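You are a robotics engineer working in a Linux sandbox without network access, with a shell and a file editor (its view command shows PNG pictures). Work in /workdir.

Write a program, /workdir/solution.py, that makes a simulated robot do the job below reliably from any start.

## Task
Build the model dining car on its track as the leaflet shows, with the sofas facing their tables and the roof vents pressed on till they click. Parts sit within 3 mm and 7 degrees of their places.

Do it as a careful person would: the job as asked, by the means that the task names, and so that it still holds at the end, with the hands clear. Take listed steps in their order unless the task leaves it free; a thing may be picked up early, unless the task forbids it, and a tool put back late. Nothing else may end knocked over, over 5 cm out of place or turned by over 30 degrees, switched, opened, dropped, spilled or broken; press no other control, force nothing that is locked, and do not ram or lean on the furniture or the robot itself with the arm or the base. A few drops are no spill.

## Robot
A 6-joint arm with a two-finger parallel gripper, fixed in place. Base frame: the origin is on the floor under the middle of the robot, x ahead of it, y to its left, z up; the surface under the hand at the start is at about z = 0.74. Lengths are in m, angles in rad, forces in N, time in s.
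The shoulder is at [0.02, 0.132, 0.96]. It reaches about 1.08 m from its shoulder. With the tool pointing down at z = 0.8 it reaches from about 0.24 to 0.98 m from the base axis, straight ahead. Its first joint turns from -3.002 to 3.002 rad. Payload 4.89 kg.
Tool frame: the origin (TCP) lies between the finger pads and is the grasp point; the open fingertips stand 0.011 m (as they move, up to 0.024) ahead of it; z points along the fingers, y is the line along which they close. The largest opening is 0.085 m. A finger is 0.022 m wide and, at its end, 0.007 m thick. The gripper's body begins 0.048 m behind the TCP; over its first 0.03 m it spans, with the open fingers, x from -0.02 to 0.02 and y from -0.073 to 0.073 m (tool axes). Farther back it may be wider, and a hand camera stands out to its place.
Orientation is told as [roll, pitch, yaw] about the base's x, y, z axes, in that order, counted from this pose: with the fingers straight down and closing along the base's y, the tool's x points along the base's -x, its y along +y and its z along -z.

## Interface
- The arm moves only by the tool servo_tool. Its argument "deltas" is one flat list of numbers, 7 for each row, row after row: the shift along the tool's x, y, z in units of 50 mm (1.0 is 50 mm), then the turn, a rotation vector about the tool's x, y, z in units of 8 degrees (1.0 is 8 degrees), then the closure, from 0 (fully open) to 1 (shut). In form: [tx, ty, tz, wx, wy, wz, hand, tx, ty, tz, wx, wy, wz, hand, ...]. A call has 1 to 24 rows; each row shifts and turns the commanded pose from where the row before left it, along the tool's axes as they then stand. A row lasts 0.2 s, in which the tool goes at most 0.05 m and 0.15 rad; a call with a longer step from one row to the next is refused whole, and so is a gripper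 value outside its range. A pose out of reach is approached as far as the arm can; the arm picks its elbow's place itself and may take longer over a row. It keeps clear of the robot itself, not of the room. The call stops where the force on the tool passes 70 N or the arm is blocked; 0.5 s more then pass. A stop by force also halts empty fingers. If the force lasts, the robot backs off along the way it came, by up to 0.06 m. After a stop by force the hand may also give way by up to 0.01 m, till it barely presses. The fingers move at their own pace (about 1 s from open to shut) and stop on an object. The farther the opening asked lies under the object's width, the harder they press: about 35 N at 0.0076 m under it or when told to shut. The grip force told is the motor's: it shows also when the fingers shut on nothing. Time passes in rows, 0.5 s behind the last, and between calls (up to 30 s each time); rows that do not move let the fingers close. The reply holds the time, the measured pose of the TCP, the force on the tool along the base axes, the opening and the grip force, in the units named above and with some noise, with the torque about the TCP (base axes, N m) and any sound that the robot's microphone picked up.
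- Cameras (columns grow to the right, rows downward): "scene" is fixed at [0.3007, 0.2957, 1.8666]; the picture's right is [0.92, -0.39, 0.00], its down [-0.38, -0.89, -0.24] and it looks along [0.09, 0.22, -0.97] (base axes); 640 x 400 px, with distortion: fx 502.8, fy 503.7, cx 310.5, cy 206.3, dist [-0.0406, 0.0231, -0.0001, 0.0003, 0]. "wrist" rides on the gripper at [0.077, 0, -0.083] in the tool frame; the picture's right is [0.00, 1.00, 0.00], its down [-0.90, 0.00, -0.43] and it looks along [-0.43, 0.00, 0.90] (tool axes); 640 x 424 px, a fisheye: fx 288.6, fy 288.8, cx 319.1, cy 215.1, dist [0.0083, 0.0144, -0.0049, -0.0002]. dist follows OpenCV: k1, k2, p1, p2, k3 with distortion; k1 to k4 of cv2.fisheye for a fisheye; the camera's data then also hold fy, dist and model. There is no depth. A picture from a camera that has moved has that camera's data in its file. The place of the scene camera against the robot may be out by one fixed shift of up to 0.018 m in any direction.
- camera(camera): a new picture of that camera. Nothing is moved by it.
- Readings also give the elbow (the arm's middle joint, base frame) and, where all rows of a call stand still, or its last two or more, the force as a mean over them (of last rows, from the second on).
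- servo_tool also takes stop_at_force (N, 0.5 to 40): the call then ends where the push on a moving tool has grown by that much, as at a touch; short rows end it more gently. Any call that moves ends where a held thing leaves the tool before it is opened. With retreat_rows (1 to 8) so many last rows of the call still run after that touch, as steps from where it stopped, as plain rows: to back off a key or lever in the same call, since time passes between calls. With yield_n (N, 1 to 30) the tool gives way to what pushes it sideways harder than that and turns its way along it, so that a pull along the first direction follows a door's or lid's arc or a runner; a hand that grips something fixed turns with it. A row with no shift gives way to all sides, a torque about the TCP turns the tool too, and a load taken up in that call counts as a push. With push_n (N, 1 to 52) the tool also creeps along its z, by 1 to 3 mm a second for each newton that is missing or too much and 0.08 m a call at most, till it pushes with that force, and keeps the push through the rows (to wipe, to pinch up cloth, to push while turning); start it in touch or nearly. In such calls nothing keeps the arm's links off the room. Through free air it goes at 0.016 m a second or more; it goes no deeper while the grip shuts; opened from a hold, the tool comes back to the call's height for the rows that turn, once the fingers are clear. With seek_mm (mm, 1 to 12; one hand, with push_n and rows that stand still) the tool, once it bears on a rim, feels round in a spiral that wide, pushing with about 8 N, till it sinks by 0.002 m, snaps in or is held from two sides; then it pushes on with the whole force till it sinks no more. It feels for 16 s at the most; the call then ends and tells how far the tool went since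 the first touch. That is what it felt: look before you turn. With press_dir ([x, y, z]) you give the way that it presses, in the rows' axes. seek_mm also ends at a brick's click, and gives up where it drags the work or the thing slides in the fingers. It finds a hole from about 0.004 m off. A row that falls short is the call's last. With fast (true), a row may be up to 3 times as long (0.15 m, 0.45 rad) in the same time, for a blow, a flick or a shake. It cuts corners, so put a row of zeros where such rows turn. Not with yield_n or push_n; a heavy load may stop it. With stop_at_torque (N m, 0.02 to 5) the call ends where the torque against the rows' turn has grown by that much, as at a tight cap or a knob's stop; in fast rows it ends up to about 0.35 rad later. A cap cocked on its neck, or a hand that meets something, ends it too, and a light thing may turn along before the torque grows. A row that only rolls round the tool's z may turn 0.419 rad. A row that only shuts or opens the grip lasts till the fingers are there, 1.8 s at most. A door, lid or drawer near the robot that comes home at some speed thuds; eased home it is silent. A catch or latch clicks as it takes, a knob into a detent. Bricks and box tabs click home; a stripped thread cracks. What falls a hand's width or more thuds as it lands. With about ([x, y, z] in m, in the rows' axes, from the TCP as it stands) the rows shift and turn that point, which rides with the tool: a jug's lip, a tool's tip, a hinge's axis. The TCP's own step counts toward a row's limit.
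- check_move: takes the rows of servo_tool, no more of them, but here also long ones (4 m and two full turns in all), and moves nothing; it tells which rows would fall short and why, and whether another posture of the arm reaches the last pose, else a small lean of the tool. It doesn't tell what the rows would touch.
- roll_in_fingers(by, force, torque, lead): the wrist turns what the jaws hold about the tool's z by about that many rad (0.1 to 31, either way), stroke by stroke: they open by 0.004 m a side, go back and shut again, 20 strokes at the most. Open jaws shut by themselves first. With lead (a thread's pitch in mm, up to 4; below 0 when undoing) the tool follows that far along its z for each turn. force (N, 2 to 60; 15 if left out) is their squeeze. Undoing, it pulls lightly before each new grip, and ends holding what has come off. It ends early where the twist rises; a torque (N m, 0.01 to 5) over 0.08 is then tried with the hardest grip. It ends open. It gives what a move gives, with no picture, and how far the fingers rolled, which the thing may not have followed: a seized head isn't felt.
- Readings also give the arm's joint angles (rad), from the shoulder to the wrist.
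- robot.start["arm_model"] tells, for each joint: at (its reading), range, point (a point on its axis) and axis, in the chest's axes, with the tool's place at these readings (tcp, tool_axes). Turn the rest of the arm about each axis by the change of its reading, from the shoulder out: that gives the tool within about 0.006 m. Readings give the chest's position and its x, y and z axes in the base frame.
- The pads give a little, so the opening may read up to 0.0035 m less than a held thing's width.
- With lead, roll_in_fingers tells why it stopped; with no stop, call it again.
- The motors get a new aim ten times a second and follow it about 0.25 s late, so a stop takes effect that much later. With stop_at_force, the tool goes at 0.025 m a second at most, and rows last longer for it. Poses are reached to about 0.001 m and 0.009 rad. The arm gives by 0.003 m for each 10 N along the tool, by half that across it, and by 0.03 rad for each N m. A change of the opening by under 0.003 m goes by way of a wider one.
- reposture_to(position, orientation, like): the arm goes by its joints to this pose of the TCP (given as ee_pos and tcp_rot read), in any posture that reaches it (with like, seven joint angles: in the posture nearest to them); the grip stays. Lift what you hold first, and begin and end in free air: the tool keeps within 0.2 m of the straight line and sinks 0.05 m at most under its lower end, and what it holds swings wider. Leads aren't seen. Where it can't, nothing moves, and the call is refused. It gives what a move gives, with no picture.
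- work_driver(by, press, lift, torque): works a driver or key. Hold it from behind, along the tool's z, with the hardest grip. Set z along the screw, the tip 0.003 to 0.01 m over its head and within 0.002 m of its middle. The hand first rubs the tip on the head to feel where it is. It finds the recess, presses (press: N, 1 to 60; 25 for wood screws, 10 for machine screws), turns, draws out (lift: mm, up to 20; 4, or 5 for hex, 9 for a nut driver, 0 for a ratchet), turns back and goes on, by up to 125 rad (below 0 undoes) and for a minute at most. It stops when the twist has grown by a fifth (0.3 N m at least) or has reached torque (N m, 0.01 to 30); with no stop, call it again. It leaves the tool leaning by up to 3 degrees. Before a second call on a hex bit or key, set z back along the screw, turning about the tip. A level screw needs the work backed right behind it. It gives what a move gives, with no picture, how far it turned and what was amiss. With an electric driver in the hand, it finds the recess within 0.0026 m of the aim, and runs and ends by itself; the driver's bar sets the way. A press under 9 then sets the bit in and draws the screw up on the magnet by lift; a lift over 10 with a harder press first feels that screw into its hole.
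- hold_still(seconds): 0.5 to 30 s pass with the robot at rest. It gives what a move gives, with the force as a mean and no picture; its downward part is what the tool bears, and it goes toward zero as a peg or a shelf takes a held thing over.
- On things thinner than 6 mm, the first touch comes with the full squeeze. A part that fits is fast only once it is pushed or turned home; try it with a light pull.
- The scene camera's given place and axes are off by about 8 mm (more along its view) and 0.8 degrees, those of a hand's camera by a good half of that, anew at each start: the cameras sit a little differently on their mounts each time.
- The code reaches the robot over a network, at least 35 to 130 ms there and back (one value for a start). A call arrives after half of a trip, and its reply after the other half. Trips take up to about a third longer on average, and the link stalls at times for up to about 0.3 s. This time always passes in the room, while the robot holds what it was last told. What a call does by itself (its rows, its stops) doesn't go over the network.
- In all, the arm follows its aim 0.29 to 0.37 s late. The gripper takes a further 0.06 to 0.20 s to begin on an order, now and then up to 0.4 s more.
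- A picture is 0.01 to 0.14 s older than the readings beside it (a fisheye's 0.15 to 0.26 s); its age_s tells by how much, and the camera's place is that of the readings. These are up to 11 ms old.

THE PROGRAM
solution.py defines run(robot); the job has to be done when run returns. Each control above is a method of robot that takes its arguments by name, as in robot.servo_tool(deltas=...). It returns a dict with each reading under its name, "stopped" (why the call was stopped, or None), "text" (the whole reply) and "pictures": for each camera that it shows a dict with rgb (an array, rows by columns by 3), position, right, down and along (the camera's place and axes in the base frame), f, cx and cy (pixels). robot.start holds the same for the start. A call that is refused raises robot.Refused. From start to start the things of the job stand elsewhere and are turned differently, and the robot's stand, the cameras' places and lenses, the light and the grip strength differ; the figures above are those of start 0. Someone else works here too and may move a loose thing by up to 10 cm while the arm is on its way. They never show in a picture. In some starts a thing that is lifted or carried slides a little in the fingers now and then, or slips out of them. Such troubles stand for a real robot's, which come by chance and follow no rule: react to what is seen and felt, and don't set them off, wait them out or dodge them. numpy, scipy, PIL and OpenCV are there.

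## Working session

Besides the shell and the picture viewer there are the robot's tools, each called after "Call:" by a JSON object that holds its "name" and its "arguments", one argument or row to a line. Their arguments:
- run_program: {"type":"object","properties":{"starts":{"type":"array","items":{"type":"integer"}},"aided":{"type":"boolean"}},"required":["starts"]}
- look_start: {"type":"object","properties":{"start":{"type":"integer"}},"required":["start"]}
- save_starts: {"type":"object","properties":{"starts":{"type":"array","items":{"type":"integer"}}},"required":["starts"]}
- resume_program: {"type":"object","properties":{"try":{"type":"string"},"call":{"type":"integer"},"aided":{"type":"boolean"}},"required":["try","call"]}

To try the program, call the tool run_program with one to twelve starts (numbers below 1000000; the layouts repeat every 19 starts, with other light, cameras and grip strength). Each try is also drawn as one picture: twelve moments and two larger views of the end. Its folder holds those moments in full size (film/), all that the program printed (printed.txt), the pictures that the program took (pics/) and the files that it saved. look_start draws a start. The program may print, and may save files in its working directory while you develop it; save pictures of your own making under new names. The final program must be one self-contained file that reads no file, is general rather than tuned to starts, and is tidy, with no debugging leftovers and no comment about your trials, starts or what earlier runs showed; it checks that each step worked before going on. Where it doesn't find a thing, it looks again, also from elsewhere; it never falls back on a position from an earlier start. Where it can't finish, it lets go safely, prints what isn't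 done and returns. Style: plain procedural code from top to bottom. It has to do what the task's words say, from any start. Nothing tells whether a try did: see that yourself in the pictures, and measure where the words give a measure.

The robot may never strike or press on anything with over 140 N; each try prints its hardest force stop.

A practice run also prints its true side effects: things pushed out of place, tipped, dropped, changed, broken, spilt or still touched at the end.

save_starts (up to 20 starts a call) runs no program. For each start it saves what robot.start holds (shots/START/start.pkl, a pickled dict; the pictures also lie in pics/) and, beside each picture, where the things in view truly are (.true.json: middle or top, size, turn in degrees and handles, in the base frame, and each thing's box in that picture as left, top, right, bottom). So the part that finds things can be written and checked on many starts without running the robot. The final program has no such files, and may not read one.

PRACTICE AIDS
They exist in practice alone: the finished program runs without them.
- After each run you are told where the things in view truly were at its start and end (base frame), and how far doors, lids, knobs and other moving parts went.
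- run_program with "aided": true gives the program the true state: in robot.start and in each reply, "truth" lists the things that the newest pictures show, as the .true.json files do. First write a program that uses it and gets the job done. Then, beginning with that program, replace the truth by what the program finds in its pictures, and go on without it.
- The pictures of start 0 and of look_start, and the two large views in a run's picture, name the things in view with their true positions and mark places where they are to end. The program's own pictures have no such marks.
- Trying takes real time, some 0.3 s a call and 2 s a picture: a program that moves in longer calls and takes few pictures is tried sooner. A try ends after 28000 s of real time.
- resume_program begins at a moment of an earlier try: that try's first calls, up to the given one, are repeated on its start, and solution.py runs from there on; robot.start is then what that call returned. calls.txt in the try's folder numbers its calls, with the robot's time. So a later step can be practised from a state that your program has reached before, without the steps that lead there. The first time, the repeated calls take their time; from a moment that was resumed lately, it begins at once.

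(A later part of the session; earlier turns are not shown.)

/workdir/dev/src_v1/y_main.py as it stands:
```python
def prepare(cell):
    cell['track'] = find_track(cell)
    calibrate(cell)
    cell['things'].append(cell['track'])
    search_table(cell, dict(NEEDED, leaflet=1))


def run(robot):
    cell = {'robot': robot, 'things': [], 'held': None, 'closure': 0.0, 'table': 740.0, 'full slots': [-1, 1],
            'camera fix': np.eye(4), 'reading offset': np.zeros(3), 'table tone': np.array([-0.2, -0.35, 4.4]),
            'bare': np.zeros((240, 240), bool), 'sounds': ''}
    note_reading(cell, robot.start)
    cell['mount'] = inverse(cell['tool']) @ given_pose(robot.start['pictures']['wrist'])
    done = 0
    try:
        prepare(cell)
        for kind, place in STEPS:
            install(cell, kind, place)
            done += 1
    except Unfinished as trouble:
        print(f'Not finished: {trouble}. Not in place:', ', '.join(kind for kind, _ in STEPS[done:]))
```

```bash
cd /workdir/dev; cat src/d_survey.py src/d_tumbled.py
```

```text
# ---------------------------------------------------------------- keeping track of the things

LEVEL = (3, 3, 0, 0, 0, 0.1)
NEEDED = dict(floor=1, rack=1, roof=1, bogie=2, counter=1, table=2, sofa=4, end=2, vent=2)
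STATIONS = [(0, -100), (0, 170), (-380, -40), (380, -40), (-330, 230), (330, 230)]


def things_of(cell, kind, placed=False):
    return [thing for thing in cell['things'] if thing['kind'] == kind and thing['placed'] == placed]


def apart(pose, other):
    return np.linalg.norm(pose[:2, 3] - other[:2, 3])


def stands_loose(cell, thing):
    return not thing['placed'] and thing['pose'][2, 2] > 0.9999 and abs(thing['pose'][2, 3] - cell['table']) < 0.5


def collide(thing, other):
    points = apply(thing['pose'], SHAPES[thing['kind']]['cloud'])
    return distance_to(SHAPES[other['kind']]['solids'], other['pose'], points) < -3


def silhouette(cell, picture, thing, colours=None, margin=0):
    """The pixels that the thing covers, or only its solids of these colours."""
    mask = np.zeros(picture['labels'].shape, np.uint8)
    for part in SHAPES[thing['kind']]['solids']:
        if colours is None or part['colour'] in colours:
            for corners in part['triangles'] if len(part['triangles']) <= 44 else [part['corners']]:
                border = np.linspace(corners, np.roll(corners, 1, axis=0), 6).reshape(-1, 3)
                pixels = project(cell, picture, apply(thing['pose'], border))
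                cv2.fillConvexPoly(mask, cv2.convexHull(pixels.round().astype(np.int32)), 1)
    return cv2.dilate(mask, None, iterations=margin) > 0


def colour_overlap(cell, picture, thing):
    """How well the thing's silhouette and the patch of its colours there cover each other, from 0 to 1."""
    inside = silhouette(cell, picture, thing)
    around = (cv2.dilate(inside.astype(np.uint8), None, iterations=7) > 0) & ~inside
    own = np.isin(picture['labels'], SHAPES[thing['kind']]['colours'])
    return (own & inside).sum() / ((inside & (picture['labels'] != HIDDEN)).sum() + (own & around).sum() + 1)


def colour_share(cell, picture, thing):
    """The share of the thing that is in view, and the share of that which has its colours."""
    model = SHAPES[thing['kind']]
    points = apply(thing['pose'], model['cloud'][::len(model['cloud']) // 150 + 1])
    pixels = project(cell, picture, points)
    labels = cv2.remap(picture['labels'], pixels[None].astype(np.float32), None,
                       cv2.INTER_NEAREST, borderValue=HIDDEN)[0]
    labels = labels[(labels != HIDDEN) & unobstructed(cell, picture, thing, points)]
    return len(labels) / len(points), np.isin(labels, model['colours']).sum() / max(len(labels), 1)


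def identify(cell, picture, kind, x, y):
    """The thing of this kind that stands about there, if the picture shows one."""
    radius = SHAPES[kind]['radius']
    full_turn = dict(vent=0.1, sofa=2 * np.pi, end=2 * np.pi).get(kind, np.pi)
    poses = [at(x, y, cell['table'], yaw) for yaw in np.arange(0, full_turn, np.pi / 12)]
    matches = match_outline(cell, picture, kind, poses, 0.4 * radius + 4)
    options = []
    for overlap, _, pose in matches[:3]:
        if overlap > max(0.4, 0.85 * matches[0][0]):
            poses = [pose @ at(yaw=turn) for turn in np.radians([-6, -3, 0, 3, 6])]
            for overlap, on_table, pose in match_outline(cell, picture, kind, poses, 4 + radius / 6)[:1]:
                thing = dict(kind=kind, pose=pose, placed=False)
                thing['pose'], quality = fit_edges(cell, [picture], thing, LEVEL, (4, 2.5, 1.5))
                thing['score'] = overlap + quality
                if overlap > 0.55 and on_table > 0.45 and quality > 0.3 and thing['score'] + on_table > 2.05:
                    options.append(thing)
    return max(options, key=lambda thing: thing['score'], default=None)


def detect(cell, picture, kind):
    """The things of this kind that the picture shows standing on the table, the surest first."""
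    found = [identify(cell, picture, kind, x, y) for x, y in colour_blobs(cell, picture, kind)]
    return sorted(filter(None, found), key=lambda thing: -thing['score'])


def detect_leaflet(cell, picture):
    """The leaflet, which leans behind the track and faces it, if the picture shows it."""
    leaflet = dict(kind='leaflet', pose=cell['track']['pose'] @ at(y=260), placed=True)
    for turns, reach in ((np.arange(-40, 41, 5), 150), (np.arange(-6, 7), 40), (np.arange(-2, 2.1, 0.5), 12)):
        poses = [leaflet['pose'] @ at(yaw=turn) for turn in np.radians(turns)]
        matches = match_outline(cell, picture, 'leaflet', poses, reach)
        if not matches:
            return []
        leaflet['score'], _, leaflet['pose'] = matches[0]
    leaflet['pose'], quality = fit_edges(cell, [picture], leaflet, LEVEL, (6, 4, 2.5))
    return [leaflet] if leaflet['score'] > 0.68 and quality > 0.5 else []


def update_things(cell, picture):
    """Check the loose things that are in view, and add those that are new or were moved."""
    if not things_of(cell, 'leaflet', True):
        cell['things'] += detect_leaflet(cell, picture)
    eye = camera_pose(cell, picture)
    unexplained, doubtful = dict(picture, labels=picture['labels'].copy()), []
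    for thing in cell['things']:
        in_view, coloured = colour_share(cell, picture, thing)
        if in_view > 0.5 and stands_loose(cell, thing):
            pose, quality = fit_edges(cell, [picture], thing, LEVEL, (4, 2.5, 1.5))
            if quality < 0.4 or coloured < 0.5:
                doubtful.append((thing, coloured))
                continue
            if apart(eye, pose) < eye[2, 3] - cell['table']:
                thing['pose'] = pose
        if in_view:
            unexplained['labels'][silhouette(cell, picture, thing, margin=1)] = HIDDEN
    for thing, _ in doubtful:
        forget(cell, thing)
    for kind, count in NEEDED.items():
        if count == 1 and any(thing['kind'] == kind for thing in cell['things']):
            continue
        for thing in detect(cell, unexplained, kind)[:count]:
            if not any(collide(thing, other) for other in cell['things']):
                cell['things'].append(thing)
    for thing, coloured in doubtful:
        replaced = any(other['kind'] == thing['kind'] and apart(other['pose'], thing['pose'])
                       < SHAPES[thing['kind']]['radius'] for other in cell['things'])
        if coloured > 0.35 and not replaced:
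            cell['things'].append(thing)


def overview(cell, point, turn=0.0):
    """Look down from high over the point, or from as near to it as the arm gets."""
    distance = np.hypot(*point[:2])
    views = [tool_pose((*point[:2] * np.clip(distance, 400, limit) / distance, cell['table'] + 305),
                       heading(point) + turn) for limit in (800, 700)]
    return look_from(cell, views)


def find_track(cell):
    """Go over the middle of the table and look for the track; its y axis points away from the robot."""
    picture = prepare_picture(cell, cell['robot'].start['pictures']['wrist'])
    for turn in (0, 0, 1.2, -1.2, 2.2, -2.2):
        low = cell['tool'][:2, 3] - 700
        green = np.argwhere(plan_view(cell, picture, low, low + 1400, cell['table'], 10) == GREEN)
        middle = low + 10 * np.median(green, axis=0)[::-1] if len(green) > 100 else cell['tool'][:2, 3]
        picture = overview(cell, middle, turn) or picture
        for track in detect(cell, picture, 'track')[:1]:
            if track['pose'][:2, 1] @ track['pose'][:2, 3] < 0:
                track['pose'] = track['pose'] @ at(yaw=np.pi)
            return dict(track, placed=True)
    raise Unfinished('the track was not found')


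def search_table(cell, wanted):
    """Look the table over, and again from other sides, till so many of each kind are known."""
    for turn, shift in ((0, 0), (1.3, 60), (-1.3, -60)):
        for x, y in STATIONS:
            if things_of(cell, 'leaflet', True) and all(len(things_of(cell, kind)) >= wanted[kind] for kind in wanted):
                return
            if picture := overview(cell, apply(cell['track']['pose'], (x + shift, y + shift, 0)), turn):
                update_things(cell, picture)


def sight_track(cell, picture):
    """The track's edges in a picture of the camera that is not yet calibrated, if they can be told."""
    for z in (0, 6, -6, 11, -11):
        poses = [cell['track']['pose'] @ at(z=z, yaw=yaw) for yaw in np.radians([-2, -1, 0, 1, 2])]
        for _, _, pose in match_outline(cell, picture, 'track', poses, 25)[:1]:
            pose, quality = fit_edges(cell, [picture], dict(cell['track'], pose=pose),
                                      (5, 5, 8, 0.02, 0.02, 0.05), (6, 4, 3, 2, 1.5))
            if quality > 0.65:
                return find_edges(cell, picture, cell['track'], pose, 1.5)
    return None


def calibrate(cell):
    """Find how the hand camera sits on its mount, and the table's height, from views of the track."""
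    track, pictures, tools = cell['track'], [], []
    middle = apply(track['pose'], (0, 0, 20))
    for turn, tilt in ((0, 0), (0, 0.3), (0, -0.5), (1.4, 0), (2.6, 0), (-1.4, 0), (-2.6, 0)):
        if picture := look_from(cell, views_of(middle, 105, [neutral_yaw(middle) + turn], [tilt])):
            pictures.append(picture)
            tools.append(cell['tool'])
    edge_sets = [edges for picture in pictures if (edges := sight_track(cell, picture))]
    if len(edge_sets) < 3:
        raise Unfinished('the hand camera could not be calibrated on the track')
    spread = (20, 20, 20, 0, 0, 0.1, 10, 10, 10, 0.03, 0.03, 0.03)
    for scale in (10, 2, 0.5):
        track['pose'], _, _ = adjust_pose(cell, edge_sets, track['pose'], track['pose'], spread, np.zeros(12), scale)
    track['pose'], quality = fit_edges(cell, pictures, track, spread, (3, 2, 1.5))
    if quality < 0.6:
        raise Unfinished('the views of the track do not agree')
    cell['table'] = track['pose'][2, 3]
    # The camera's given places also stand a little aside of the readings, the same way everywhere.
    gaps = np.concatenate([picture['given'][:3, 3] - tool[:3, 3] for picture, tool in zip(pictures, tools)])
    terms = np.vstack([np.c_[tool[:3, :3], np.eye(3)[:, :2]] for tool in tools])
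    solution = np.linalg.lstsq(terms, gaps, rcond=None)[0]
    turns = [(inverse(tool) @ picture['given'])[:3, :3] for picture, tool in zip(pictures, tools)]
    cell['mount'] = rigid(solution[:3], Rotation.from_matrix(turns).mean().as_rotvec())
    cell['reading offset'] = cell['reading offset'] + np.append(solution[3:], 0)


# ---------------------------------------------------------------- finding a part that has fallen

def stray_patches(cell, picture, kind, point):
    """The patches of the kind's main colour that no known thing explains, the nearest to the point first.

    Each comes as its points on the level plane through the point.
    """
    model, labels = SHAPES[kind], picture['labels'].copy()
    for thing in cell['things']:
        if colour_share(cell, picture, thing)[0]:
            alike = None if thing['kind'] == 'leaflet' else model['main']
            labels[silhouette(cell, picture, thing, alike, margin=3)] = HIDDEN
    span = 1.2 * (camera_pose(cell, picture)[2, 3] - point[2]) + model['radius']
    step = span / 350
    mask = np.isin(plan_view(cell, dict(picture, labels=labels), point - span, point + span, point[2], step),
                   model['main']).astype(np.uint8)
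    speck, join = (np.ones((2 * int(size / step) + 3,) * 2) for size in (model['radius'] / 100, model['radius'] / 2.5))
    mask = cv2.morphologyEx(mask, cv2.MORPH_OPEN, speck)
    count, patches = cv2.connectedComponents(cv2.morphologyEx(mask, cv2.MORPH_CLOSE, join[:21, :21]))
    patches = [point[:2] - span + np.argwhere(patches == i)[:, ::-1] * step for i in range(1, count)]
    sides = np.sort(np.ptp(model['corners'], axis=0))
    patches = [patch for patch in patches if len(patch) * step ** 2 > 0.25 * sides[0] * sides[2]
               and np.ptp(patch, axis=0).max() < 3.5 * sides[2]]
    return sorted(patches, key=lambda patch: np.linalg.norm(patch.mean(0) - point[:2]))


def grazing_planes(eye, patch, z):
    """Planes through the eye that touch the patch from all sides, as normals and offsets."""
    angles = np.arange(16) * np.pi / 8
    directions = np.c_[np.cos(angles), np.sin(angles)]
    normals = np.c_[directions * (eye[2] - z), ((patch - eye[:2]) @ directions.T).max(0)]
    normals /= np.linalg.norm(normals, axis=1, keepdims=True)
    return np.c_[normals, normals @ eye]


def poses_between(planes, kind, count=20):
    """Some quite different poses in which the part's main body about touches all the planes."""
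    model, normals = SHAPES[kind], planes[:, :3]
    corners = np.vstack([part['corners'] for part in model['solids'] if part['colour'] in model['main']])
    corners = corners[ConvexHull(corners).vertices]

    def misfit(turns):
        room = planes[:, 3] - (normals @ turns.as_matrix() @ corners.T).max(2)
        shifts = room @ np.linalg.pinv(normals).T
        return abs(shifts @ normals.T - room).mean(1), shifts

    turns, poses = Rotation.random(3000, random_state=0), []
    errors = misfit(turns)[0]
    nudges = np.random.default_rng(0).normal(size=(120, 3)) * (np.arange(120) > 0)[:, None]
    for _ in range(count):
        turn = turns[errors.argmin()]
        errors[(turns * turn.inv()).magnitude() < 0.6] = np.inf
        for size in (0.12, 0.06, 0.03, 0.015, 0.007):
            nearby = Rotation.from_rotvec(size * nudges) * turn
            near_errors, shifts = misfit(nearby)
            turn, shift = nearby[near_errors.argmin()], shifts[near_errors.argmin()]
        poses.append(rigid(shift, turn.as_rotvec()))
    return poses


def best_fit(cell, pictures, kind, poses):
    """The part in the pose, near one of these, that the pictures bear out best; None if they bear out none."""
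    options, turn = [], 3 / SHAPES[kind]['radius']
    for pose in poses:
        thing = dict(kind=kind, pose=pose, placed=False)
        for reaches in ((6, 4), (3, 2, 1.5)):
            thing['pose'], quality = fit_edges(cell, pictures, thing, (3, 3, 3, 0.1, 0.1, turn), reaches)
        overlap = np.mean([colour_overlap(cell, picture, thing) for picture in pictures])
        sunk = cell['table'] - apply(thing['pose'], SHAPES[kind]['corners'])[:, 2].min()
        if quality > 0.45 and overlap > 0.4 and sunk < 3:
            options.append(dict(thing, score=quality + overlap))
    return max(options, key=lambda thing: thing['score'], default=None)


def nearest_of(cell, kind, pose, within=20):
    near = [thing for thing in things_of(cell, kind) if apart(thing['pose'], pose) < within]
    return min(near, key=lambda thing: apart(thing['pose'], pose), default=None)


def locate(cell, kind, last_pose):
    """Look from three sides for a part that may lie any way up near this pose, and add it to the things."""
    point = np.append(last_pose[:2, 3], cell['table'] + 20)
    picture = overview(cell, point)
    patches = stray_patches(cell, picture, kind, point)[:3] if picture else []
    for spot in [*(np.append(patch.mean(0), point[2]) for patch in patches), point]:
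        pictures = [look_from(cell, views_of(spot, 125 + 0.7 * SHAPES[kind]['radius'],
                                             neutral_yaw(spot) + turn + np.array([0, 0.4, -0.4]), (0.15, 0.5, -0.5)))
                    for turn in (-2.1, 0, 2.1)]
        pictures = list(filter(None, pictures))
        planes = [grazing_planes(camera_pose(cell, picture)[:3, 3], patch, spot[2])
                  for picture in pictures for patch in stray_patches(cell, picture, kind, spot)[:1]]
        poses = poses_between(np.vstack(planes), kind) if len(planes) > 1 else []
        if thing := best_fit(cell, pictures, kind, [last_pose, *poses]):
            pose = thing['pose']
            if pose[2, 2] > 0.997 and abs(pose[2, 3] - cell['table']) < 2.5:
                thing['pose'] = at(*pose[:2, 3], cell['table'], heading(pose[:3, 0]))
            elif kind == 'vent':
                thing['pose'] = pose @ at(yaw=heading(pose[2]))
            cell['things'].append(thing)
            for picture in pictures:
                update_things(cell, picture)
            return nearest_of(cell, kind, pose)
    return None
```

```bash
cd /workdir/dev; cat src/e_grasp.py src/y_main.py
```

```text
# ---------------------------------------------------------------- choosing a grip

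# The ways to pinch a part: along which of its axes, the width there and the middle of that width.
PINCHES = dict(bogie=[(1, 46, 0), (0, 66, 0)], floor=[(1, 58, 0), (0, 6, ROD_X), (0, 6, -ROD_X)],
               counter=[(1, 36, 0), (0, 22, 0), (2, 38.5, 19.2)], table=[(1, 36, 0), (0, 24, 0), (2, 21.3, 10.6)],
               sofa=[(1, 36, 0), (0, 18, 0), (2, 29, 14.4)], end=[(1, 58, 0), (0, 29, -2), (2, 50, 25)],
               wall=[(1, 4, 0)], roof=[(1, 58, 0)], vent=[(1, 17, 0)])
# To be fitted into the car, a part is pinched across from above: the heights over its foot
# that the fingertips may then have, and how far off its middle they may be.
TIP_HEIGHTS = dict(bogie=(9, 14), floor=(2,), counter=(6, 14), table=(7, 14), sofa=(3, 8), end=(30, 38),
                   wall=(31,), roof=(2,), vent=(2.5,))
SHIFTS = dict(floor=(0, 20, -20, 40, -40), roof=(0, 20, -20, 40, -40), wall=(0,), vent=(0,))


def twins_of(kind, pose):
    """The poses in which the part looks just the same."""
    turns = dict(sofa=1, end=1, vent=12).get(kind, 2)
    return [pose @ at(yaw=2 * np.pi * k / turns) for k in range(turns)]


def fitting_grips(cell, thing, seat):
    """The grips in which the part can go straight into its seat.

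    A grip holds the part's pose, the tool's pose on the part, the width pinched, and its cost.
    """
    kind, track, width = thing['kind'], cell['track']['pose'], PINCHES[thing['kind']][0][1]
    outward = apply(inverse(track), seat[:3, 3])[0] * track[:3, 0]
    grips = []
    for pose, side, (i, height), (j, shift) in product(
            twins_of(kind, thing['pose']), (0, np.pi), enumerate(TIP_HEIGHTS[kind]),
            enumerate(SHIFTS.get(kind, (0, 5, -5)))):
        tool = tool_pose((shift, 0, height + finger_reach(width)), side)
        if pose[2, 2] > 0.88 and reachable(cell, seat @ tool):
            camera_inside = (seat @ tool)[:3, 0] @ outward < -20
            grips.append(dict(pose=pose, tool=tool, width=width, rest=np.eye(4), fitting=True,
                              cost=2 * i + 3 * j + 3 * camera_inside))
    return grips


def resting_pose(kind, pose, axis):
    """How to lay down a part that is pinched along this axis: upright if it can be, else on a side."""
    up = pose[2, :3] * (np.arange(3) != axis)
    side = abs(up[:2]).argmax() if axis == 2 else 1 - axis
    turn = np.zeros(3)
    if axis == 2 or up[2] < -0.35:
        turn = np.cross(np.copysign(np.eye(3)[side], up[side]), (0, 0, np.pi / 2))
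    corners = apply(rigid(turn=turn), SHAPES[kind]['corners'])
    return rigid(-np.append((corners.min(0) + corners.max(0))[:2] / 2, corners[:, 2].min()), turn)


def shifting_grips(thing):
    """The grips, with slanted fingers too, in which the part can be laid down elsewhere and set upright."""
    kind, grips = thing['kind'], []
    cloud = SHAPES[kind]['cloud']
    upright_vent = kind == 'vent' and abs(thing['pose'][2, 2]) > 0.99
    for pose, (axis, width, middle) in product(twins_of(kind, thing['pose'])[:6 if upright_vent else 1], PINCHES[kind]):
        if abs(pose[2, axis]) > 0.45:
            continue
        rest, across = resting_pose(kind, pose, axis), np.eye(3)[axis]
        up = pose[2, :3] * (1 - across) / np.linalg.norm(pose[2, :3] * (1 - across))
        level = np.eye(4)
        level[:3, :3] = np.c_[np.cross(across, up), across, up]
        points = apply(inverse(level), cloud)
        level = level @ at(points[:, 0].mean(), middle, points[:, 2].min())
        for side, tilt in product((0, np.pi), np.arange(-1.05, 0.6, 0.2625)):
            slant = tool_pose((0, 0, 0), side, tilt)
            if not -1.1 < yaw_and_tilt(rest @ level @ slant)[1] < 0.6:
                continue
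            for height, shift in product((2, 6, 12, 20, 30, 55), (0, 4, -4, 9, -9, 20, -20, 40, -40)):
                tips = level @ at(x=shift, z=height + 11 * abs(np.sin(tilt))) @ slant
                x, y, z = apply(inverse(tips), cloud).T
                pressed = (abs(x) < 11) & (z < 0) & (z > -36) & (abs(abs(y) - width / 2) < 1.5)
                tool = tips @ at(z=-finger_reach(width))
                depth = min(-z[pressed & (y * s > 0)].min(initial=0) for s in BOTH)
                if depth > 3 and lowest_of(hand_solids(width)[:2], rest @ tool) > 1.5:
                    lever = np.linalg.norm(apply(pose, cloud[pressed].mean(0))[:2] - apply(pose, cloud.mean(0))[:2])
                    cost = 4 * abs(tilt) + max(14 - depth, 0) / 1.5 + np.sqrt(lever) + 40 / pressed.sum() + 8 * (axis == 2)
                    grips.append(dict(pose=pose, tool=tool, width=width, rest=rest, fitting=False, cost=cost))
    return grips


def lowest_of(solids, pose):
    return apply(pose, np.vstack([part['corners'] for part in solids]))[:, 2].min()


def room_for(cell, tool, gap, points):
    """How far the hand stays from the points as it comes in to this pose; 0 if it can't come there."""
    hand, back = hand_solids(gap), tool @ at(z=-45)
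    if lowest_of(hand, tool) < cell['table'] + 1.5 or not all(
            reachable(cell, pose) for pose in (tool, back, at(z=60) @ tool)):
        return 0.0
    return min(distance_to(hand, pose, points) for pose in (tool, tool @ at(z=-22), back, at(z=25) @ back))


def best_grip(cell, grips):
    """The best of the grips that is in reach and has room, with the opening to come in with."""
    points, best = obstacle_points(cell), None
    for grip in grips:
        grip['cost'] += abs(last_joint(grip['pose'] @ grip['tool']))
    for grip, spare in product(sorted(grips, key=lambda grip: grip['cost']), (11, 7)):
        if best and grip['cost'] > best['cost']:
            break
        room = room_for(cell, grip['pose'] @ grip['tool'], grip['width'] + spare, points)
        cost = grip['cost'] + 2 * max(5 - room, 0)
        if room > 1.5 and (not best or cost < best['cost']):
            best = dict(grip, cost=cost, opening=grip['width'] + spare)
    return best


# ---------------------------------------------------------------- taking a part and laying it down

def look_at(cell, thing):
    """Look closely at a loose thing; returns it as it now stands, or None if it isn't about there."""
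    pose, kind = thing['pose'], thing['kind']
    picture = look_from(cell, views_of(pose[:3, 3], 100 + 0.7 * SHAPES[kind]['radius'],
                                       heading(pose[:3, 3]) + np.array([0, 0.7, -0.7, 1.4, -1.4])))
    if picture is None:
        return None
    if stands_loose(cell, thing):
        thing.update(identify(cell, picture, kind, *pose[:2, 3]) or {})
    else:
        thing['pose'] = fit_edges(cell, [picture], thing, LEVEL, (2, 1.5))[0]
    update_things(cell, picture)
    return nearest_of(cell, kind, pose)


def find_part(cell, kind, seat):
    """A loose part of this kind, measured from near by; one that has just been lost comes first."""
    last_pose, cell['lost'] = cell['lost'], None
    if last_pose is not None and (thing := locate(cell, kind, last_pose)):
        return thing
    search_table(cell, {kind: 1} if kind in NEEDED else {})
    if thing := nearest_of(cell, kind, seat, np.inf):
        if found := look_at(cell, thing):
            return found
        raise Mishap('it is not where it was')
    for x, y in STATIONS:
        if thing := locate(cell, kind, cell['track']['pose'] @ at(x, y)):
            return thing
    raise Unfinished(f'no {kind} was found')


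def pick_up(cell, thing, grip):
    """Go over the part, measure it once more, and take it with this grip."""
    thing['pose'] = grip['pose']
    cloud = apply(inverse(grip['tool']), SHAPES[thing['kind']]['cloud'])
    back = at(z=cloud[np.hypot(cloud[:, 0], cloud[:, 1]) < 45, 2].min() - 8 - finger_reach(grip['width']))
    set_opening(cell, grip['opening'])
    travel(cell, thing['pose'] @ grip['tool'] @ back)
    picture = photograph(cell)
    spread = (0.1, 2, 0, 0, 0, 0.02) if thing['kind'] == 'wall' else LEVEL
    pose, quality = fit_edges(cell, [picture], thing, spread, (6, 3, 1.5), thing['pose'] if thing['kind'] == 'wall' else None)
    if quality > (0.5 if grip['fitting'] else 0.35) and colour_share(cell, picture, thing)[1] > 0.45:
        thing['pose'], tool = pose, pose @ grip['tool']
        move_to(cell, tool @ back)
        if move_to(cell, tool, step=4, stop_at_force=5):
            settle(cell, tool, 0.9)
            set_opening(cell, 0)
            if (0.9 if grip['fitting'] else 0.3) * grip['width'] - 1 < cell['gap'] < grip['width'] + 3:
                # Shutting squares the part between the pads; what is left of the miss stays.
                miss = inverse(cell['tool']) @ tool
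                thing['in hand'] = rigid(miss[:3, 3] * (1, 0, 1), turn_of(miss) * (0, 1, 0)) @ inverse(grip['tool'])
                thing.update(grip=grip, gap=cell['gap'])
                cell['held'] = thing
                return
            set_opening(cell, grip['opening'])
        move_to(cell, cell['aim'] @ back, step=10)
    lose(cell, thing)
    raise Mishap('it could not be taken')


def let_go(cell):
    """Open the fingers a little and draw them back clear of the part."""
    held, cell['held'] = cell['held'], None
    set_opening(cell, held['grip']['width'] + 9)
    move_to(cell, cell['aim'] @ at(z=-55), step=10)


def free_place(cell):
    """A pose in which the held part can be laid on the table near by, well in reach and with room all round."""
    held, points = cell['held'], obstacle_points(cell)
    rest, edges, tree = held['grip']['rest'], cell['table edges'], cKDTree(points[:, :2])
    cloud = SHAPES[held['kind']]['cloud']
    spots = apply(cell['track']['pose'], np.mgrid[-500:500:20, -200:300:20, :1].reshape(3, -1).T)
    options = []
    for yaw in heading(cell['track']['pose'][:3, 0]) + np.arange(12) * np.pi / 6:
        outlines = spots[:, None, :2] + apply(at(yaw=yaw) @ rest, cloud[::len(cloud) // 40 + 1])[:, :2]
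        on_table = (outlines @ edges[:, :2].T + edges[:, 2] < 0).all((1, 2))
        room = tree.query(outlines, distance_upper_bound=60)[0].min(1).clip(0, 60)
        costs = np.linalg.norm(spots - held['pose'][:3, 3], axis=1) - 8 * room + 3 * (np.hypot(*spots[:, :2].T) - 800).clip(0)
        for i in np.flatnonzero(on_table & (room > 8)):
            pose = at(*spots[i], yaw) @ rest
            options.append((costs[i] + 20 * np.linalg.norm(turn_of(inverse(pose) @ held['pose'])), pose))
    for _, pose in sorted(options, key=lambda option: option[0]):
        if room_for(cell, pose @ inverse(held['in hand']), held['grip']['width'] + 9, points) > 8:
            return pose
    raise Mishap('there is no room to lay it down')


def set_down(cell):
    """Lay the held part on a free place of the table; a wall goes back to where it stood in the rack."""
    held = cell['held']
    place = held['grip']['pose'] if held['kind'] == 'wall' else free_place(cell)
    travel(cell, at(z=20) @ place @ inverse(held['in hand']))
    move_up(cell, -24, step=1.5, stop_at_force=3)
    let_go(cell)
    lose(cell, held)


# ---------------------------------------------------------------- the job

def prepare(cell):
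    """Find the track, calibrate the camera on it, and find the parts."""
    cell['track'] = find_track(cell)
    calibrate(cell)
    cell['things'] = [cell['track']]
    search_table(cell, NEEDED)
    cell['table edges'] = ConvexHull(obstacle_points(cell)[1:, :2]).equations
    for rack in things_of(cell, 'rack'):
        rack = look_at(cell, rack) or rack
        cell['things'] += [dict(rack, kind='wall', pose=rack['pose'] @ at(0, RACK_Y * side, RACK_Z)) for side in BOTH]
        rack.update(kind='empty_rack', placed=True)


def clear_away(cell):
    """Lay down what the hand still holds, and lift the hand clear."""
    for _ in range(2):
        try:
            if cell['held']:
                set_down(cell)
            move_up(cell, max(cell['table'] + 260 - cell['tool'][2, 3], 0), step=25)
            return
        except (Mishap, cell['robot'].Refused) as trouble:
            print(f'While clearing away: {trouble}.')


def run(robot):
    cell = {'robot': robot, 'things': [], 'held': None, 'lost': None, 'closure': 0.0, 'sounds': '', 'table': 740.0,
            'table tone': np.array([-0.2, -0.35, 4.4]), 'camera fix': np.eye(4), 'reading offset': np.zeros(3)}
    note_reading(cell, robot.start)
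    cell['mount'] = inverse(cell['tool']) @ given_pose(robot.start['pictures']['wrist'])
    done = 0
    try:
        prepare(cell)
        for kind, place in STEPS:
            install(cell, kind, place)
            done += 1
        print('The dining car is built.')
    except (Unfinished, Mishap, robot.Refused) as trouble:
        print(f'Not finished: {trouble}. Not in place:', ', '.join(kind for kind, _ in STEPS[done:]))
    clear_away(cell)
```

```bash
cd /workdir/dev; cat src/f_build.py src/z_debug.py; cat off.py
```

```text
# ---------------------------------------------------------------- setting a part in its place

# The leaflet's steps: each part with its place on the track (x, y, height over the table, yaw).
STEPS = [
    ('bogie', (PIN_X, 0, 21, 0)), ('bogie', (-PIN_X, 0, 21, 0)),
    ('floor', (0, 0, 43, 0)),
    ('counter', (0, 0, 53, 0)), ('table', (72, 0, 53, 0)), ('table', (-72, 0, 53, 0)),
    ('sofa', (46, 0, 53, 0)), ('sofa', (98, 0, 53, np.pi)),
    ('sofa', (-46, 0, 53, np.pi)), ('sofa', (-98, 0, 53, 0)),
    ('end', (ROD_X, 0, 53, np.pi)), ('end', (-ROD_X, 0, 53, 0)),
    ('wall', (0, SLOT_Y, 53, 0)), ('wall', (0, -SLOT_Y, 53, 0)),
    ('roof', (0, 0, 103, 0)),
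    ('vent', (ROD_X, 0, 118, 0)), ('vent', (-ROD_X, 0, 118, 0))]

# The height over its seat at which a part first meets its guides, and how far out these are.
GUIDES = dict(bogie=(8, 15), floor=(8.5, 112), counter=(5.2, 15), table=(5.2, 15), sofa=(5.2, 15),
              end=(73.2, 15), wall=(50, 131), roof=(23.2, 137), vent=(8.2, 0))


def between(right, left, z):
    return at(*(right[:2] + left[:2]) / 2, z, heading(right - left))


def seat_of(cell, kind, place):
    """Where the part goes, reckoned from the parts that carry it as they were last seen."""
    x, y, z, yaw = place
    if kind == 'bogie':
        return cell['track']['pose'] @ at(*place)
    if kind == 'floor':
        return between(*(bogie['pose'][:3, 3] for bogie in things_of(cell, 'bogie', True)), cell['table'] + z)
    if kind == 'wall':
        right, left = (end['pose'] for end in things_of(cell, 'end', True))
        return between(apply(right, (SLOT_X, -y, 0)), apply(left, (SLOT_X, y, 0)), cell['table'] + z)
    return things_of(cell, 'floor', True)[0]['pose'] @ at(x, y, z - 43, yaw)


def in_seat(thing, seat):
    span = GUIDES[thing['kind']][1]
    return thing['pose'][2, 2] > 0.996 and any(
        max(offset(pose, seat, span)) < 2.3 for pose in twins_of(thing['kind'], thing['pose']))


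def measure_car(cell, picture):
    """Measure anew the parts of the car that carry others: they shift a little within their play."""
    for kind in ('bogie', 'floor', 'end'):
        for thing in things_of(cell, kind, True):
            if apart(thing['pose'], picture['tool']) < SHAPES[kind]['radius'] + 95:
                pose, quality = fit_edges(cell, [picture], thing, (0.5, 0.5, 0, 0, 0, 0.5 / SHAPES[kind]['radius']))
                if quality > 0.6:
                    thing['pose'] = pose


def measure_ends(cell):
    """Look down on each end of the car, to see where the slots for the walls are."""
    for end in things_of(cell, 'end', True):
        if picture := look_from(cell, [end['pose'] @ tool_pose((0, 0, 115), yaw) for yaw in (np.pi, 0)]):
            measure_car(cell, picture)


def measure_in_hand(cell, picture):
    """See how the held part sits in the fingers; it may have slid down on the way."""
    held, tool = cell['held'], picture['tool']
    fits = []
    for slide in (0,) if held['kind'] == 'wall' else (0, 2, 4, 6, 9, 12):
        held['pose'] = tool @ at(z=slide) @ held['in hand']
        spread = (0.3, 0.2, 1, 0.001, 0.01, 0.002) if slide else (0.3, 0.2, 0.05, 0.001, 0.002, 0.002)
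        held['pose'], quality = fit_edges(cell, [picture], held, spread, (3, 2, 1.5), tool)
        fits.append((quality + 3 * colour_overlap(cell, picture, held) + 0.12 * (slide == 0), quality, held['pose']))
    _, quality, held['pose'] = max(fits, key=lambda fit: fit[0])
    if quality < 0.3:
        raise Mishap('it sits askew in the fingers')
    held['in hand'] = inverse(tool) @ held['pose']


def level_wall(cell, seat, top):
    """Bear the held wall on both ends, just inside their slots: that levels it and tells how low it hangs."""
    held = cell['held']
    inward = (things_of(cell, 'floor', True)[0]['pose'][:2, 3] - seat[:2, 3]) / 4
    move_to(cell, at(*inward, top + 10) @ seat @ inverse(held['in hand']), step=5)
    if move_up(cell, -18, step=1, stop_at_force=2.5):
        raise Mishap('it did not come to bear on the ends')
    held['in hand'] = inverse(cell['tool']) @ at(z=seat[2, 3] + top - held['pose'][2, 3]) @ held['pose']
    move_up(cell, 4)


def lower(cell, seat, entry):
    """Let the held part down by feel; returns how high over its seat it came to bear."""
    held, stops = cell['held'], 0
    follow(cell, [cell['aim']], rest=4)
    free, free_moment = cell['force'], cell['moment']
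    height = held['pose'][2, 3] - seat[2, 3]
    while height > -4:
        entering = height > entry - 4.5
        drop, step = (height + 5, 0.8) if height < 13 else (4, 1) if entering else (min(height - 9, 20), 3)
        stops += not move_up(cell, -drop, step, rest=5, stop_at_force=3)
        height, push = held['pose'][2, 3] - seat[2, 3], cell['force'] - free
        # A wall that catches at one end would only pivot in the fingers, under very little force.
        twist = abs((cell['moment'] - free_moment) @ seat[:3, 1])
        caught = held['kind'] == 'wall' and entering and 0.13 * push[2] + twist > 0.12
        if caught or stops > 2 or stops and (height < 0.8 or height > entry - 1.5):
            break
        if np.linalg.norm(push[:2]) > 1:
            move_to(cell, at(*0.2 * push[:2]) @ cell['aim'])
    return height


def clicked(cell):
    return 'snap' in cell['sounds'] or 'click' in cell['sounds']


def press_home(cell):
    """Press the held vent down on its rod till it clicks."""
    for force in (6, 12, 18):
        if not clicked(cell):
            follow(cell, [cell['aim']], rest=9, push_n=force)
            cell['aim'] = cell['tool']
    return clicked(cell)


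def insert(cell, kind, place):
    """Carry the held part to its place and set it in, trying a little aside where it catches."""
    held, (entry, span) = cell['held'], GUIDES[kind]
    travel(cell, at(z=entry + 12) @ seat_of(cell, kind, place) @ inverse(held['in hand']))
    for x, y in ((0, 0), (0, 0), (0.8, 0), (-0.8, 0), (0, 0.7), (0, -0.7), (1.5, 0), (-1.5, 0)):
        picture = photograph(cell)
        measure_in_hand(cell, picture)
        measure_car(cell, picture)
        seat = seat_of(cell, kind, place) @ at(x, y)
        if kind == 'wall':
            level_wall(cell, seat, entry)
        hover = at(z=entry + (2 if kind == 'wall' else 4)) @ seat @ inverse(held['in hand'])
        move_to(cell, hover, step=5)
        settle(cell, hover, 0.75 + span / 300, span)
        cell['sounds'] = ''
        height = lower(cell, seat, entry)
        if press_home(cell) if kind == 'vent' and height < entry - 2 else height < 3.3:
            return
        move_up(cell, entry + 13 - (held['pose'][2, 3] - seat[2, 3]), step=5)
    raise Mishap('it would not go in')


def sits_well(cell, thing, place):
    """Check in a picture that the part that has just been let go sits in its place."""
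    picture = photograph(cell)
    measure_car(cell, picture)
    thing['pose'] = seat = seat_of(cell, thing['kind'], place)
    thing['pose'], quality = fit_edges(cell, [picture], thing, LEVEL)
    return quality > 0.55 and colour_share(cell, picture, thing)[1] > 0.5 and in_seat(thing, seat)


def try_part(cell, kind, place):
    """One try at a step; returns the part once it is seen in its seat, or None if it was only laid down better."""
    if cell['held']:
        set_down(cell)
    if kind == 'wall':
        measure_ends(cell)
    seat = seat_of(cell, kind, place)
    thing = find_part(cell, kind, seat)
    if in_seat(thing, seat):
        return thing
    grip = best_grip(cell, fitting_grips(cell, thing, seat)) or best_grip(cell, shifting_grips(thing))
    if not grip:
        lose(cell, thing)
        raise Mishap('there is no way to grip it')
    pick_up(cell, thing, grip)
    if not grip['fitting']:
        set_down(cell)
        return None
    insert(cell, kind, place)
    let_go(cell)
    if kind == 'vent' or sits_well(cell, thing, place):
        return thing
    lose(cell, thing)
    raise Mishap('it does not seem to sit right')


def install(cell, kind, place):
    for _ in range(10):
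        try:
            if thing := try_part(cell, kind, place):
                thing.update(pose=seat_of(cell, kind, place), placed=True)
                return
        except (Mishap, cell['robot'].Refused) as trouble:
            print(f'The {kind}: {trouble}.')
    raise Unfinished(f'the {kind} could not be put in its place')




# ================= dev hooks (not in the final program)
import pickle as _pk, time as _tm
np.set_printoptions(precision=2, suppress=True, linewidth=220)
_D = dict(n=0, calls=0, t0=_tm.time(), truth=None, cell=None)
def _xya(p): return np.array([p[0, 3], p[1, 3], p[2, 3], np.degrees(heading(p[:3, 0]))])
def _v6(p): return np.r_[p[:3, 3], turn_of(p) * 1000]
_F = open('log.txt', 'w')
def LOG(*a): print('[%d %.0fs]' % (_D['calls'], _D['cell']['reply']['clock'] if _D['cell'] else 0), *a, flush=True, file=_F)
def _state(cell): return {k: v for k, v in cell.items() if k != 'robot'}
def REPORT(cell):
    LOG('fix', _v6(cell['camera fix']), cell['reading offset'], cell['mount'][:3, 3], 'table %.2f' % cell['table'], 'real %.0f' % (_tm.time() - _D['t0']))
    for t in sorted(cell['things'], key=lambda t: t['kind']): print('   ', t['kind'], _xya(t['pose']), '%.2f' % t['score'], t['placed'], file=_F)
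class _Robot:
    def __init__(s, r): s.r = r; s.start = r.start; s.Refused = r.Refused
    def __getattr__(s, n):
        f = getattr(s.r, n)
        def g(**k):
            q = f(**k); _D['calls'] += 1
            if q.get('truth'): _D['truth'] = q['truth']
            if n == 'check_move' and 'would fall short' in q: LOG('check_move', q['text'][17:110])
            elif n != 'camera' and n != 'check_move':
                if q.get('stopped') and (_D.get('seat') is None or 'as was asked' not in q['stopped']): LOG('STOPPED', q['stopped'])
                extra = [l for l in q['text'].split('\n') if 'sound' in l.lower() or 'heard' in l.lower() or 'click' in l.lower() or 'thud' in l.lower()]
                if extra: LOG('SOUND', q.get('heard'))
            return q
        return g
_note = note_reading
def note_reading(cell, reply): _D['cell'] = cell; _note(cell, reply)
_prep = prepare_picture
def prepare_picture(cell, shot):
    _D['n'] += 1; s = dict(shot); s['rgb'] = cv2.imencode('.png', shot['rgb'])[1]
    _pk.dump(dict(shot=s, cell=_state(cell), truth=_D['truth'], calls=_D['calls']), open('p%03d.pkl' % _D['n'], 'wb'))
    return _prep(cell, shot)
_upd = update_things
def update_things(cell, picture):
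    b = {id(t): t for t in cell['things'] if t['kind'] != 'wall'}; t0 = _tm.time(); _upd(cell, picture); a = {id(t): t for t in cell['things'] if t['kind'] != 'wall'}
    f = lambda t: '%s(%.0f,%.0f,%.0f|%.2f)' % (t['kind'], *_xya(t['pose'])[[0, 1, 3]], t['score'])
    LOG('p%03d' % _D['n'], _xya(cell['tool']).round(), '%.1fs' % (_tm.time() - t0), *['+' + f(t) for i, t in a.items() if i not in b], *['-' + f(t) for i, t in b.items() if i not in a])
_run = run
RESUME = None
def run(robot):
    robot = _Robot(robot)
    try:
        if RESUME is None:
            _run(robot); cell = _D['cell']
            if cell['held'] and 'left the tool' in str(cell['reply']['stopped']):
                t = cell['held']; LOG('DROP', t['kind'], _xya(t['pose']), 'track', apply(inverse(cell['track']['pose']), t['pose'][:3, 3])); cell['held'] = None; forget(cell, t)
                set_opening(cell, 85); move_to(cell, at(z=60) @ cell['tool']); overview(cell, t['pose'][:3, 3]); overview(cell, t['pose'][:3, 3], 1.5)
                known = things_of(cell, t['kind']) + things_of(cell, t['kind'], True); name = _near(t)['name']
                x = max([x for x in _D['truth'] if x['name'] == name], key=lambda x: min([1e3] + [np.linalg.norm(np.array(x['centre'][:2]) * 1000 - k['pose'][:2, 3]) for k in known])); LOG('LIES', x)
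                for turn in (0, 2.1, -2.1): look_from(cell, views_of(np.array(x['centre']) * 1000, 100 + SHAPES[t['kind']]['radius'], [neutral_yaw(x['centre']) + turn]))
            return
        import base64, zlib
        d = _pk.loads(zlib.decompress(base64.b64decode(RESUME))); cell = d['cell']; cell['robot'] = robot; cell.setdefault('bare', np.zeros((240, 240), bool)); cell['things'] = [t for t in cell['things'] if t['kind'] != 'leaflet' or t['pose'][1, 3] > 200]; _D.update(cell=cell, calls=d['calls'], n=d['n'])
        for kind, place in STEPS[sum(t['placed'] for t in cell['things']) - 1:]: install(cell, kind, place)
    except Unfinished as e: print('Not finished', e)
    finally: REPORT(_D['cell'])
def _wrap(name, before=None, after=None):
    f = globals()[name]
    def g(cell, *a, **k):
        b = before(cell, *a) if before else None
        r = f(cell, *a, **k)
        if after: after(cell, r, b, *a)
        return r
    globals()[name] = g
def _truth(t):
    n = dict(floor='carriage floor', sofa='model sofa', table='model table', counter='model counter', end='carriage end', wall='window wall', roof='carriage roof', vent='roof vent').get(t['kind'], t['kind'])
    c = [x for x in _D['truth'] or [] if x['name'] == n]
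    if not c: return ''
    x = min(c, key=lambda x: np.linalg.norm(np.array(x['centre'][:2]) * 1000 - t['pose'][:2, 3]))
    return 'truth %s yaw %s tilt %s foot %s' % ((np.array(x['centre']) * 1000).round().astype(int).tolist(), x['yaw'], x['tilt'], round(x['foot_top_z'][0] * 1000))
def CHECK(cell, picture, thing, place):
    seat = seat_of(cell, thing['kind'], place); pose, q = fit_edges(cell, [picture], thing, LEVEL)
    LOG('CHECK p%03d' % _D['n'], thing['kind'], 'vs seat', _v6(inverse(seat) @ pose)[[0, 1, 5]], 'q %.2f' % q, _xya(pose), _truth(thing), 'real %.0f' % (_tm.time() - _D['t0']))
def _bi(c, k, p):
    i = sum(t['placed'] for t in c['things']) - 1; LOG('===== step', i, k, p)
    _pk.dump(dict(cell=_state(c), calls=_D['calls'], n=_D['n']), open('s%02d.pkl' % i, 'wb'))
_wrap('install', _bi)
_wrap('prepare', None, lambda c, r, b: REPORT(c))
_wrap('plan_grip', lambda c, *a: _tm.time(), lambda c, r, b, t, s, f: LOG('plan', f, '%.1fs' % (_tm.time() - b), None if r is None else (_xya(r[1]), np.degrees(yaw_and_tilt(r[1] @ r[0]['tool'])).round().tolist(), r[0]['width'], r[0]['opening'], r[0]['tool'][:3, 3]), _truth(t)))
_wrap('set_down', lambda c: c['held'], lambda c, r, t: LOG('set down', _xya(t['pose'])))
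def _ap(c, r, b, t, g):
    LOG('pick', r, 'gap %.1f' % c['gap'], 'F', c['force'], _v6(t['in hand'] @ g['tool']) if r else '')
    if r and DEV_REF:
        p = photograph(c); t['pose'] = p['tool'] @ t['in hand']
        LOG('   ref p%03d' % _D['n'], *[(_v6(inverse(p['tool']) @ q @ inverse(t['in hand'])), round(u, 2)) for q, u in [fit_edges(c, [p], t, s, (4, 2, 1.5), p['tool']) for s in ((1, .5, .01, .001, .001, .002), (2, .5, 2, .01, .1, .02))]])
_wrap('pick_up', None, _ap)
def _near(t):
    n = dict(floor='carriage floor', sofa='model sofa', table='model table', counter='model counter', end='carriage end', wall='window wall', roof='carriage roof', vent='roof vent').get(t['kind'], t['kind'])
    return min([x for x in _D['truth'] or [] if x['name'] == n], key=lambda x: np.linalg.norm(np.array(x['centre']) * 1000 - t['pose'][:3, 3]), default=None)
def _tdiff(t, tool, pose):
    x = _near(t)
    if not x: return ''
    k = SHAPES[t['kind']]['corners']; mid = apply(pose, (k.min(0) + k.max(0)) / 2)
    return 'TRUE d %s tilt %s' % (tool[:3, :3].T @ (np.array(x['centre']) * 1000 - mid), x['tilt'])
def _am(c, r, b, p):
    t = c['held']; d = _v6(t['in hand'] @ inverse(b)); q, u = fit_edges(c, [p], t, (2, .5, 2, .01, .1, .02), (4, 2, 1.5), p['tool'])
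    LOG('in hand p%03d' % _D['n'], r, d, 'free', _v6(inverse(p['tool']) @ q @ inverse(b)), '%.2f' % u, 'gap %.1f' % c['gap'], _tdiff(t, p['tool'], p['tool'] @ b))
_wrap('measure_in_hand', lambda c, p: c['held']['in hand'], _am)
_wrap('measure_car', lambda c, p: [(t, t['pose']) for t in c['things']], lambda c, r, b, p: LOG('car p%03d' % _D['n'], *['%s %s' % (t['kind'], _v6(inverse(q) @ t['pose'])[[0, 1, 5]]) for t, q in b if t['pose'] is not q]))
_wrap('align', lambda c, *a: _D['calls'], lambda c, r, b, g, s, tol: LOG('align', _D['calls'] - b, _v6(inverse(g) @ c['held']['pose'])))
def _bl(c, seat, e): _D['seat'] = seat
def _al(c, r, b, *a): _D['seat'] = None; LOG('lower ->', '%.2f' % r)
_wrap('lower', _bl, _al)
_wrap('press_home', lambda c, s: _bl(c, s, 0), lambda c, r, b, s: _al(c, r, b))
def _af(c, r, b, *a):
    s = _D.get('seat')
    if s is not None: LOG('    ', _v6(inverse(s) @ c['held']['pose']), 'F', s[:3, :3].T @ c['force'], 'M', s[:3, :3].T @ c['reply']['moment'], '' if r else 'stop')
_wrap('follow', None, _af)
DEV_REF = True
# offline helpers: loads the program's source into this namespace
import sys,time,glob,pickle,json; sys.path.insert(0,'/workdir/dev')
for _f in sorted(glob.glob('/workdir/dev/src/[a-y]*.py')): exec(compile(open(_f).read(),_f,'exec'))
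import cam
np.set_printoptions(precision=2,suppress=True,linewidth=200)
FIX0=rigid((.12,.29,-6.45),(-2.4e-3,-6.37e-3,3.44e-3))
def toolof(r):
    t=at(*np.array(r['ee_pos'])*1000); t[:3,:3]=Rotation.from_euler('xyz',r['tcp_rot']).as_matrix()@np.diag([-1,1,-1]); return t
MOUNT=rigid((77,0,-83),np.array([-348.6,-348.8,1543.8])/1000)
def newcell(r,fix=np.eye(4),gap=85): return {'mount':MOUNT,'held':None,'tool':toolof(r),'gap':gap,'camera fix':fix,'table':740.,'things':[],'table tone':np.array([-.2,-.35,4.4])}
COL=np.array([(0,0,0),(0,110,0),(70,70,70),(150,150,150),(255,255,255),(230,190,130),(120,60,20),(0,60,255),(200,0,255),(255,230,0),(255,0,0)],np.uint8)
def draw(cell,pic,things,z=1,im=None,col=(0,255,255)):
    if im is None: im=cv2.resize((255*(pic['image']/255.)**.65).astype(np.uint8),None,fx=z,fy=z,interpolation=cv2.INTER_CUBIC)
    for t in things:
        p,_,_=visible_edges(SHAPES[t['kind']]['solids'],apply(inverse(t['pose']),camera_pose(cell,pic)[:3,3]))
        for u in (project(cell,pic,apply(t['pose'],p))+.5)*z-.5: cv2.circle(im,(int(u[0]*16),int(u[1]*16)),8+2*z,col,-1,cv2.LINE_AA,4)
    return im
def grid(n,a,k=3):
    a=a+[a[0]*0]*(-len(a)%k); cam.save(n,np.vstack([np.hstack(a[i:i+k]) for i in range(0,len(a),k)]))
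def xya(p): return np.array([p[0,3],p[1,3],p[2,3],np.degrees(heading(p[:3,0]))])
KIND={'bogie':'bogie','carriage floor':'floor','model sofa':'sofa','model table':'table','model counter':'counter','carriage end':'end','window wall':'wall','carriage roof':'roof','roof vent':'vent'}
def loadp(run,n):
    d=pickle.load(open(glob.glob(f'/workdir/runs/{run}/p{n:03d}.pkl')[0],'rb')); d['shot']['rgb']=cv2.imdecode(d['shot']['rgb'],1); cell=d['cell']; cell['truth']=d['truth']; cell['calls']=d['calls']; cell.setdefault('mount',MOUNT)
    return cell,prepare_picture(cell,d['shot']),d['shot']
def v6(p): return np.r_[p[:3,3],turn_of(p)*1000]
def errdraw(cell,pic,thing,pose=None,z=3,box=None,size=600):
    pose=thing['pose'] if pose is None else pose
    e=find_edges(cell,pic,thing,pose,1.5); r,_=edge_errors(cell,e,pose,pose); uv=project(cell,pic,apply(pose,e['points']))
    ctr=(uv.min(0)+uv.max(0))/2 if box is None else np.array(box)
    if z is None: z=size/(np.ptp(uv,axis=0).max()+24)
    M=np.array([[z,0,size/2-z*ctr[0]],[0,z,size/2-z*ctr[1]]])
    im=cv2.warpAffine((255*(pic['image']/255.)**.6).astype(np.uint8),M,(size,size),flags=cv2.INTER_CUBIC)
    for u,x,w in zip(uv,r,e['weights']):
        p=M@[*u,1]; cv2.circle(im,(int(p[0]*16),int(p[1]*16)),20,(0,0,255) if w<0.1 else (0,255,255) if abs(x)<0.4 else (255,0,0),-1,cv2.LINE_AA,4)
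    return im
```

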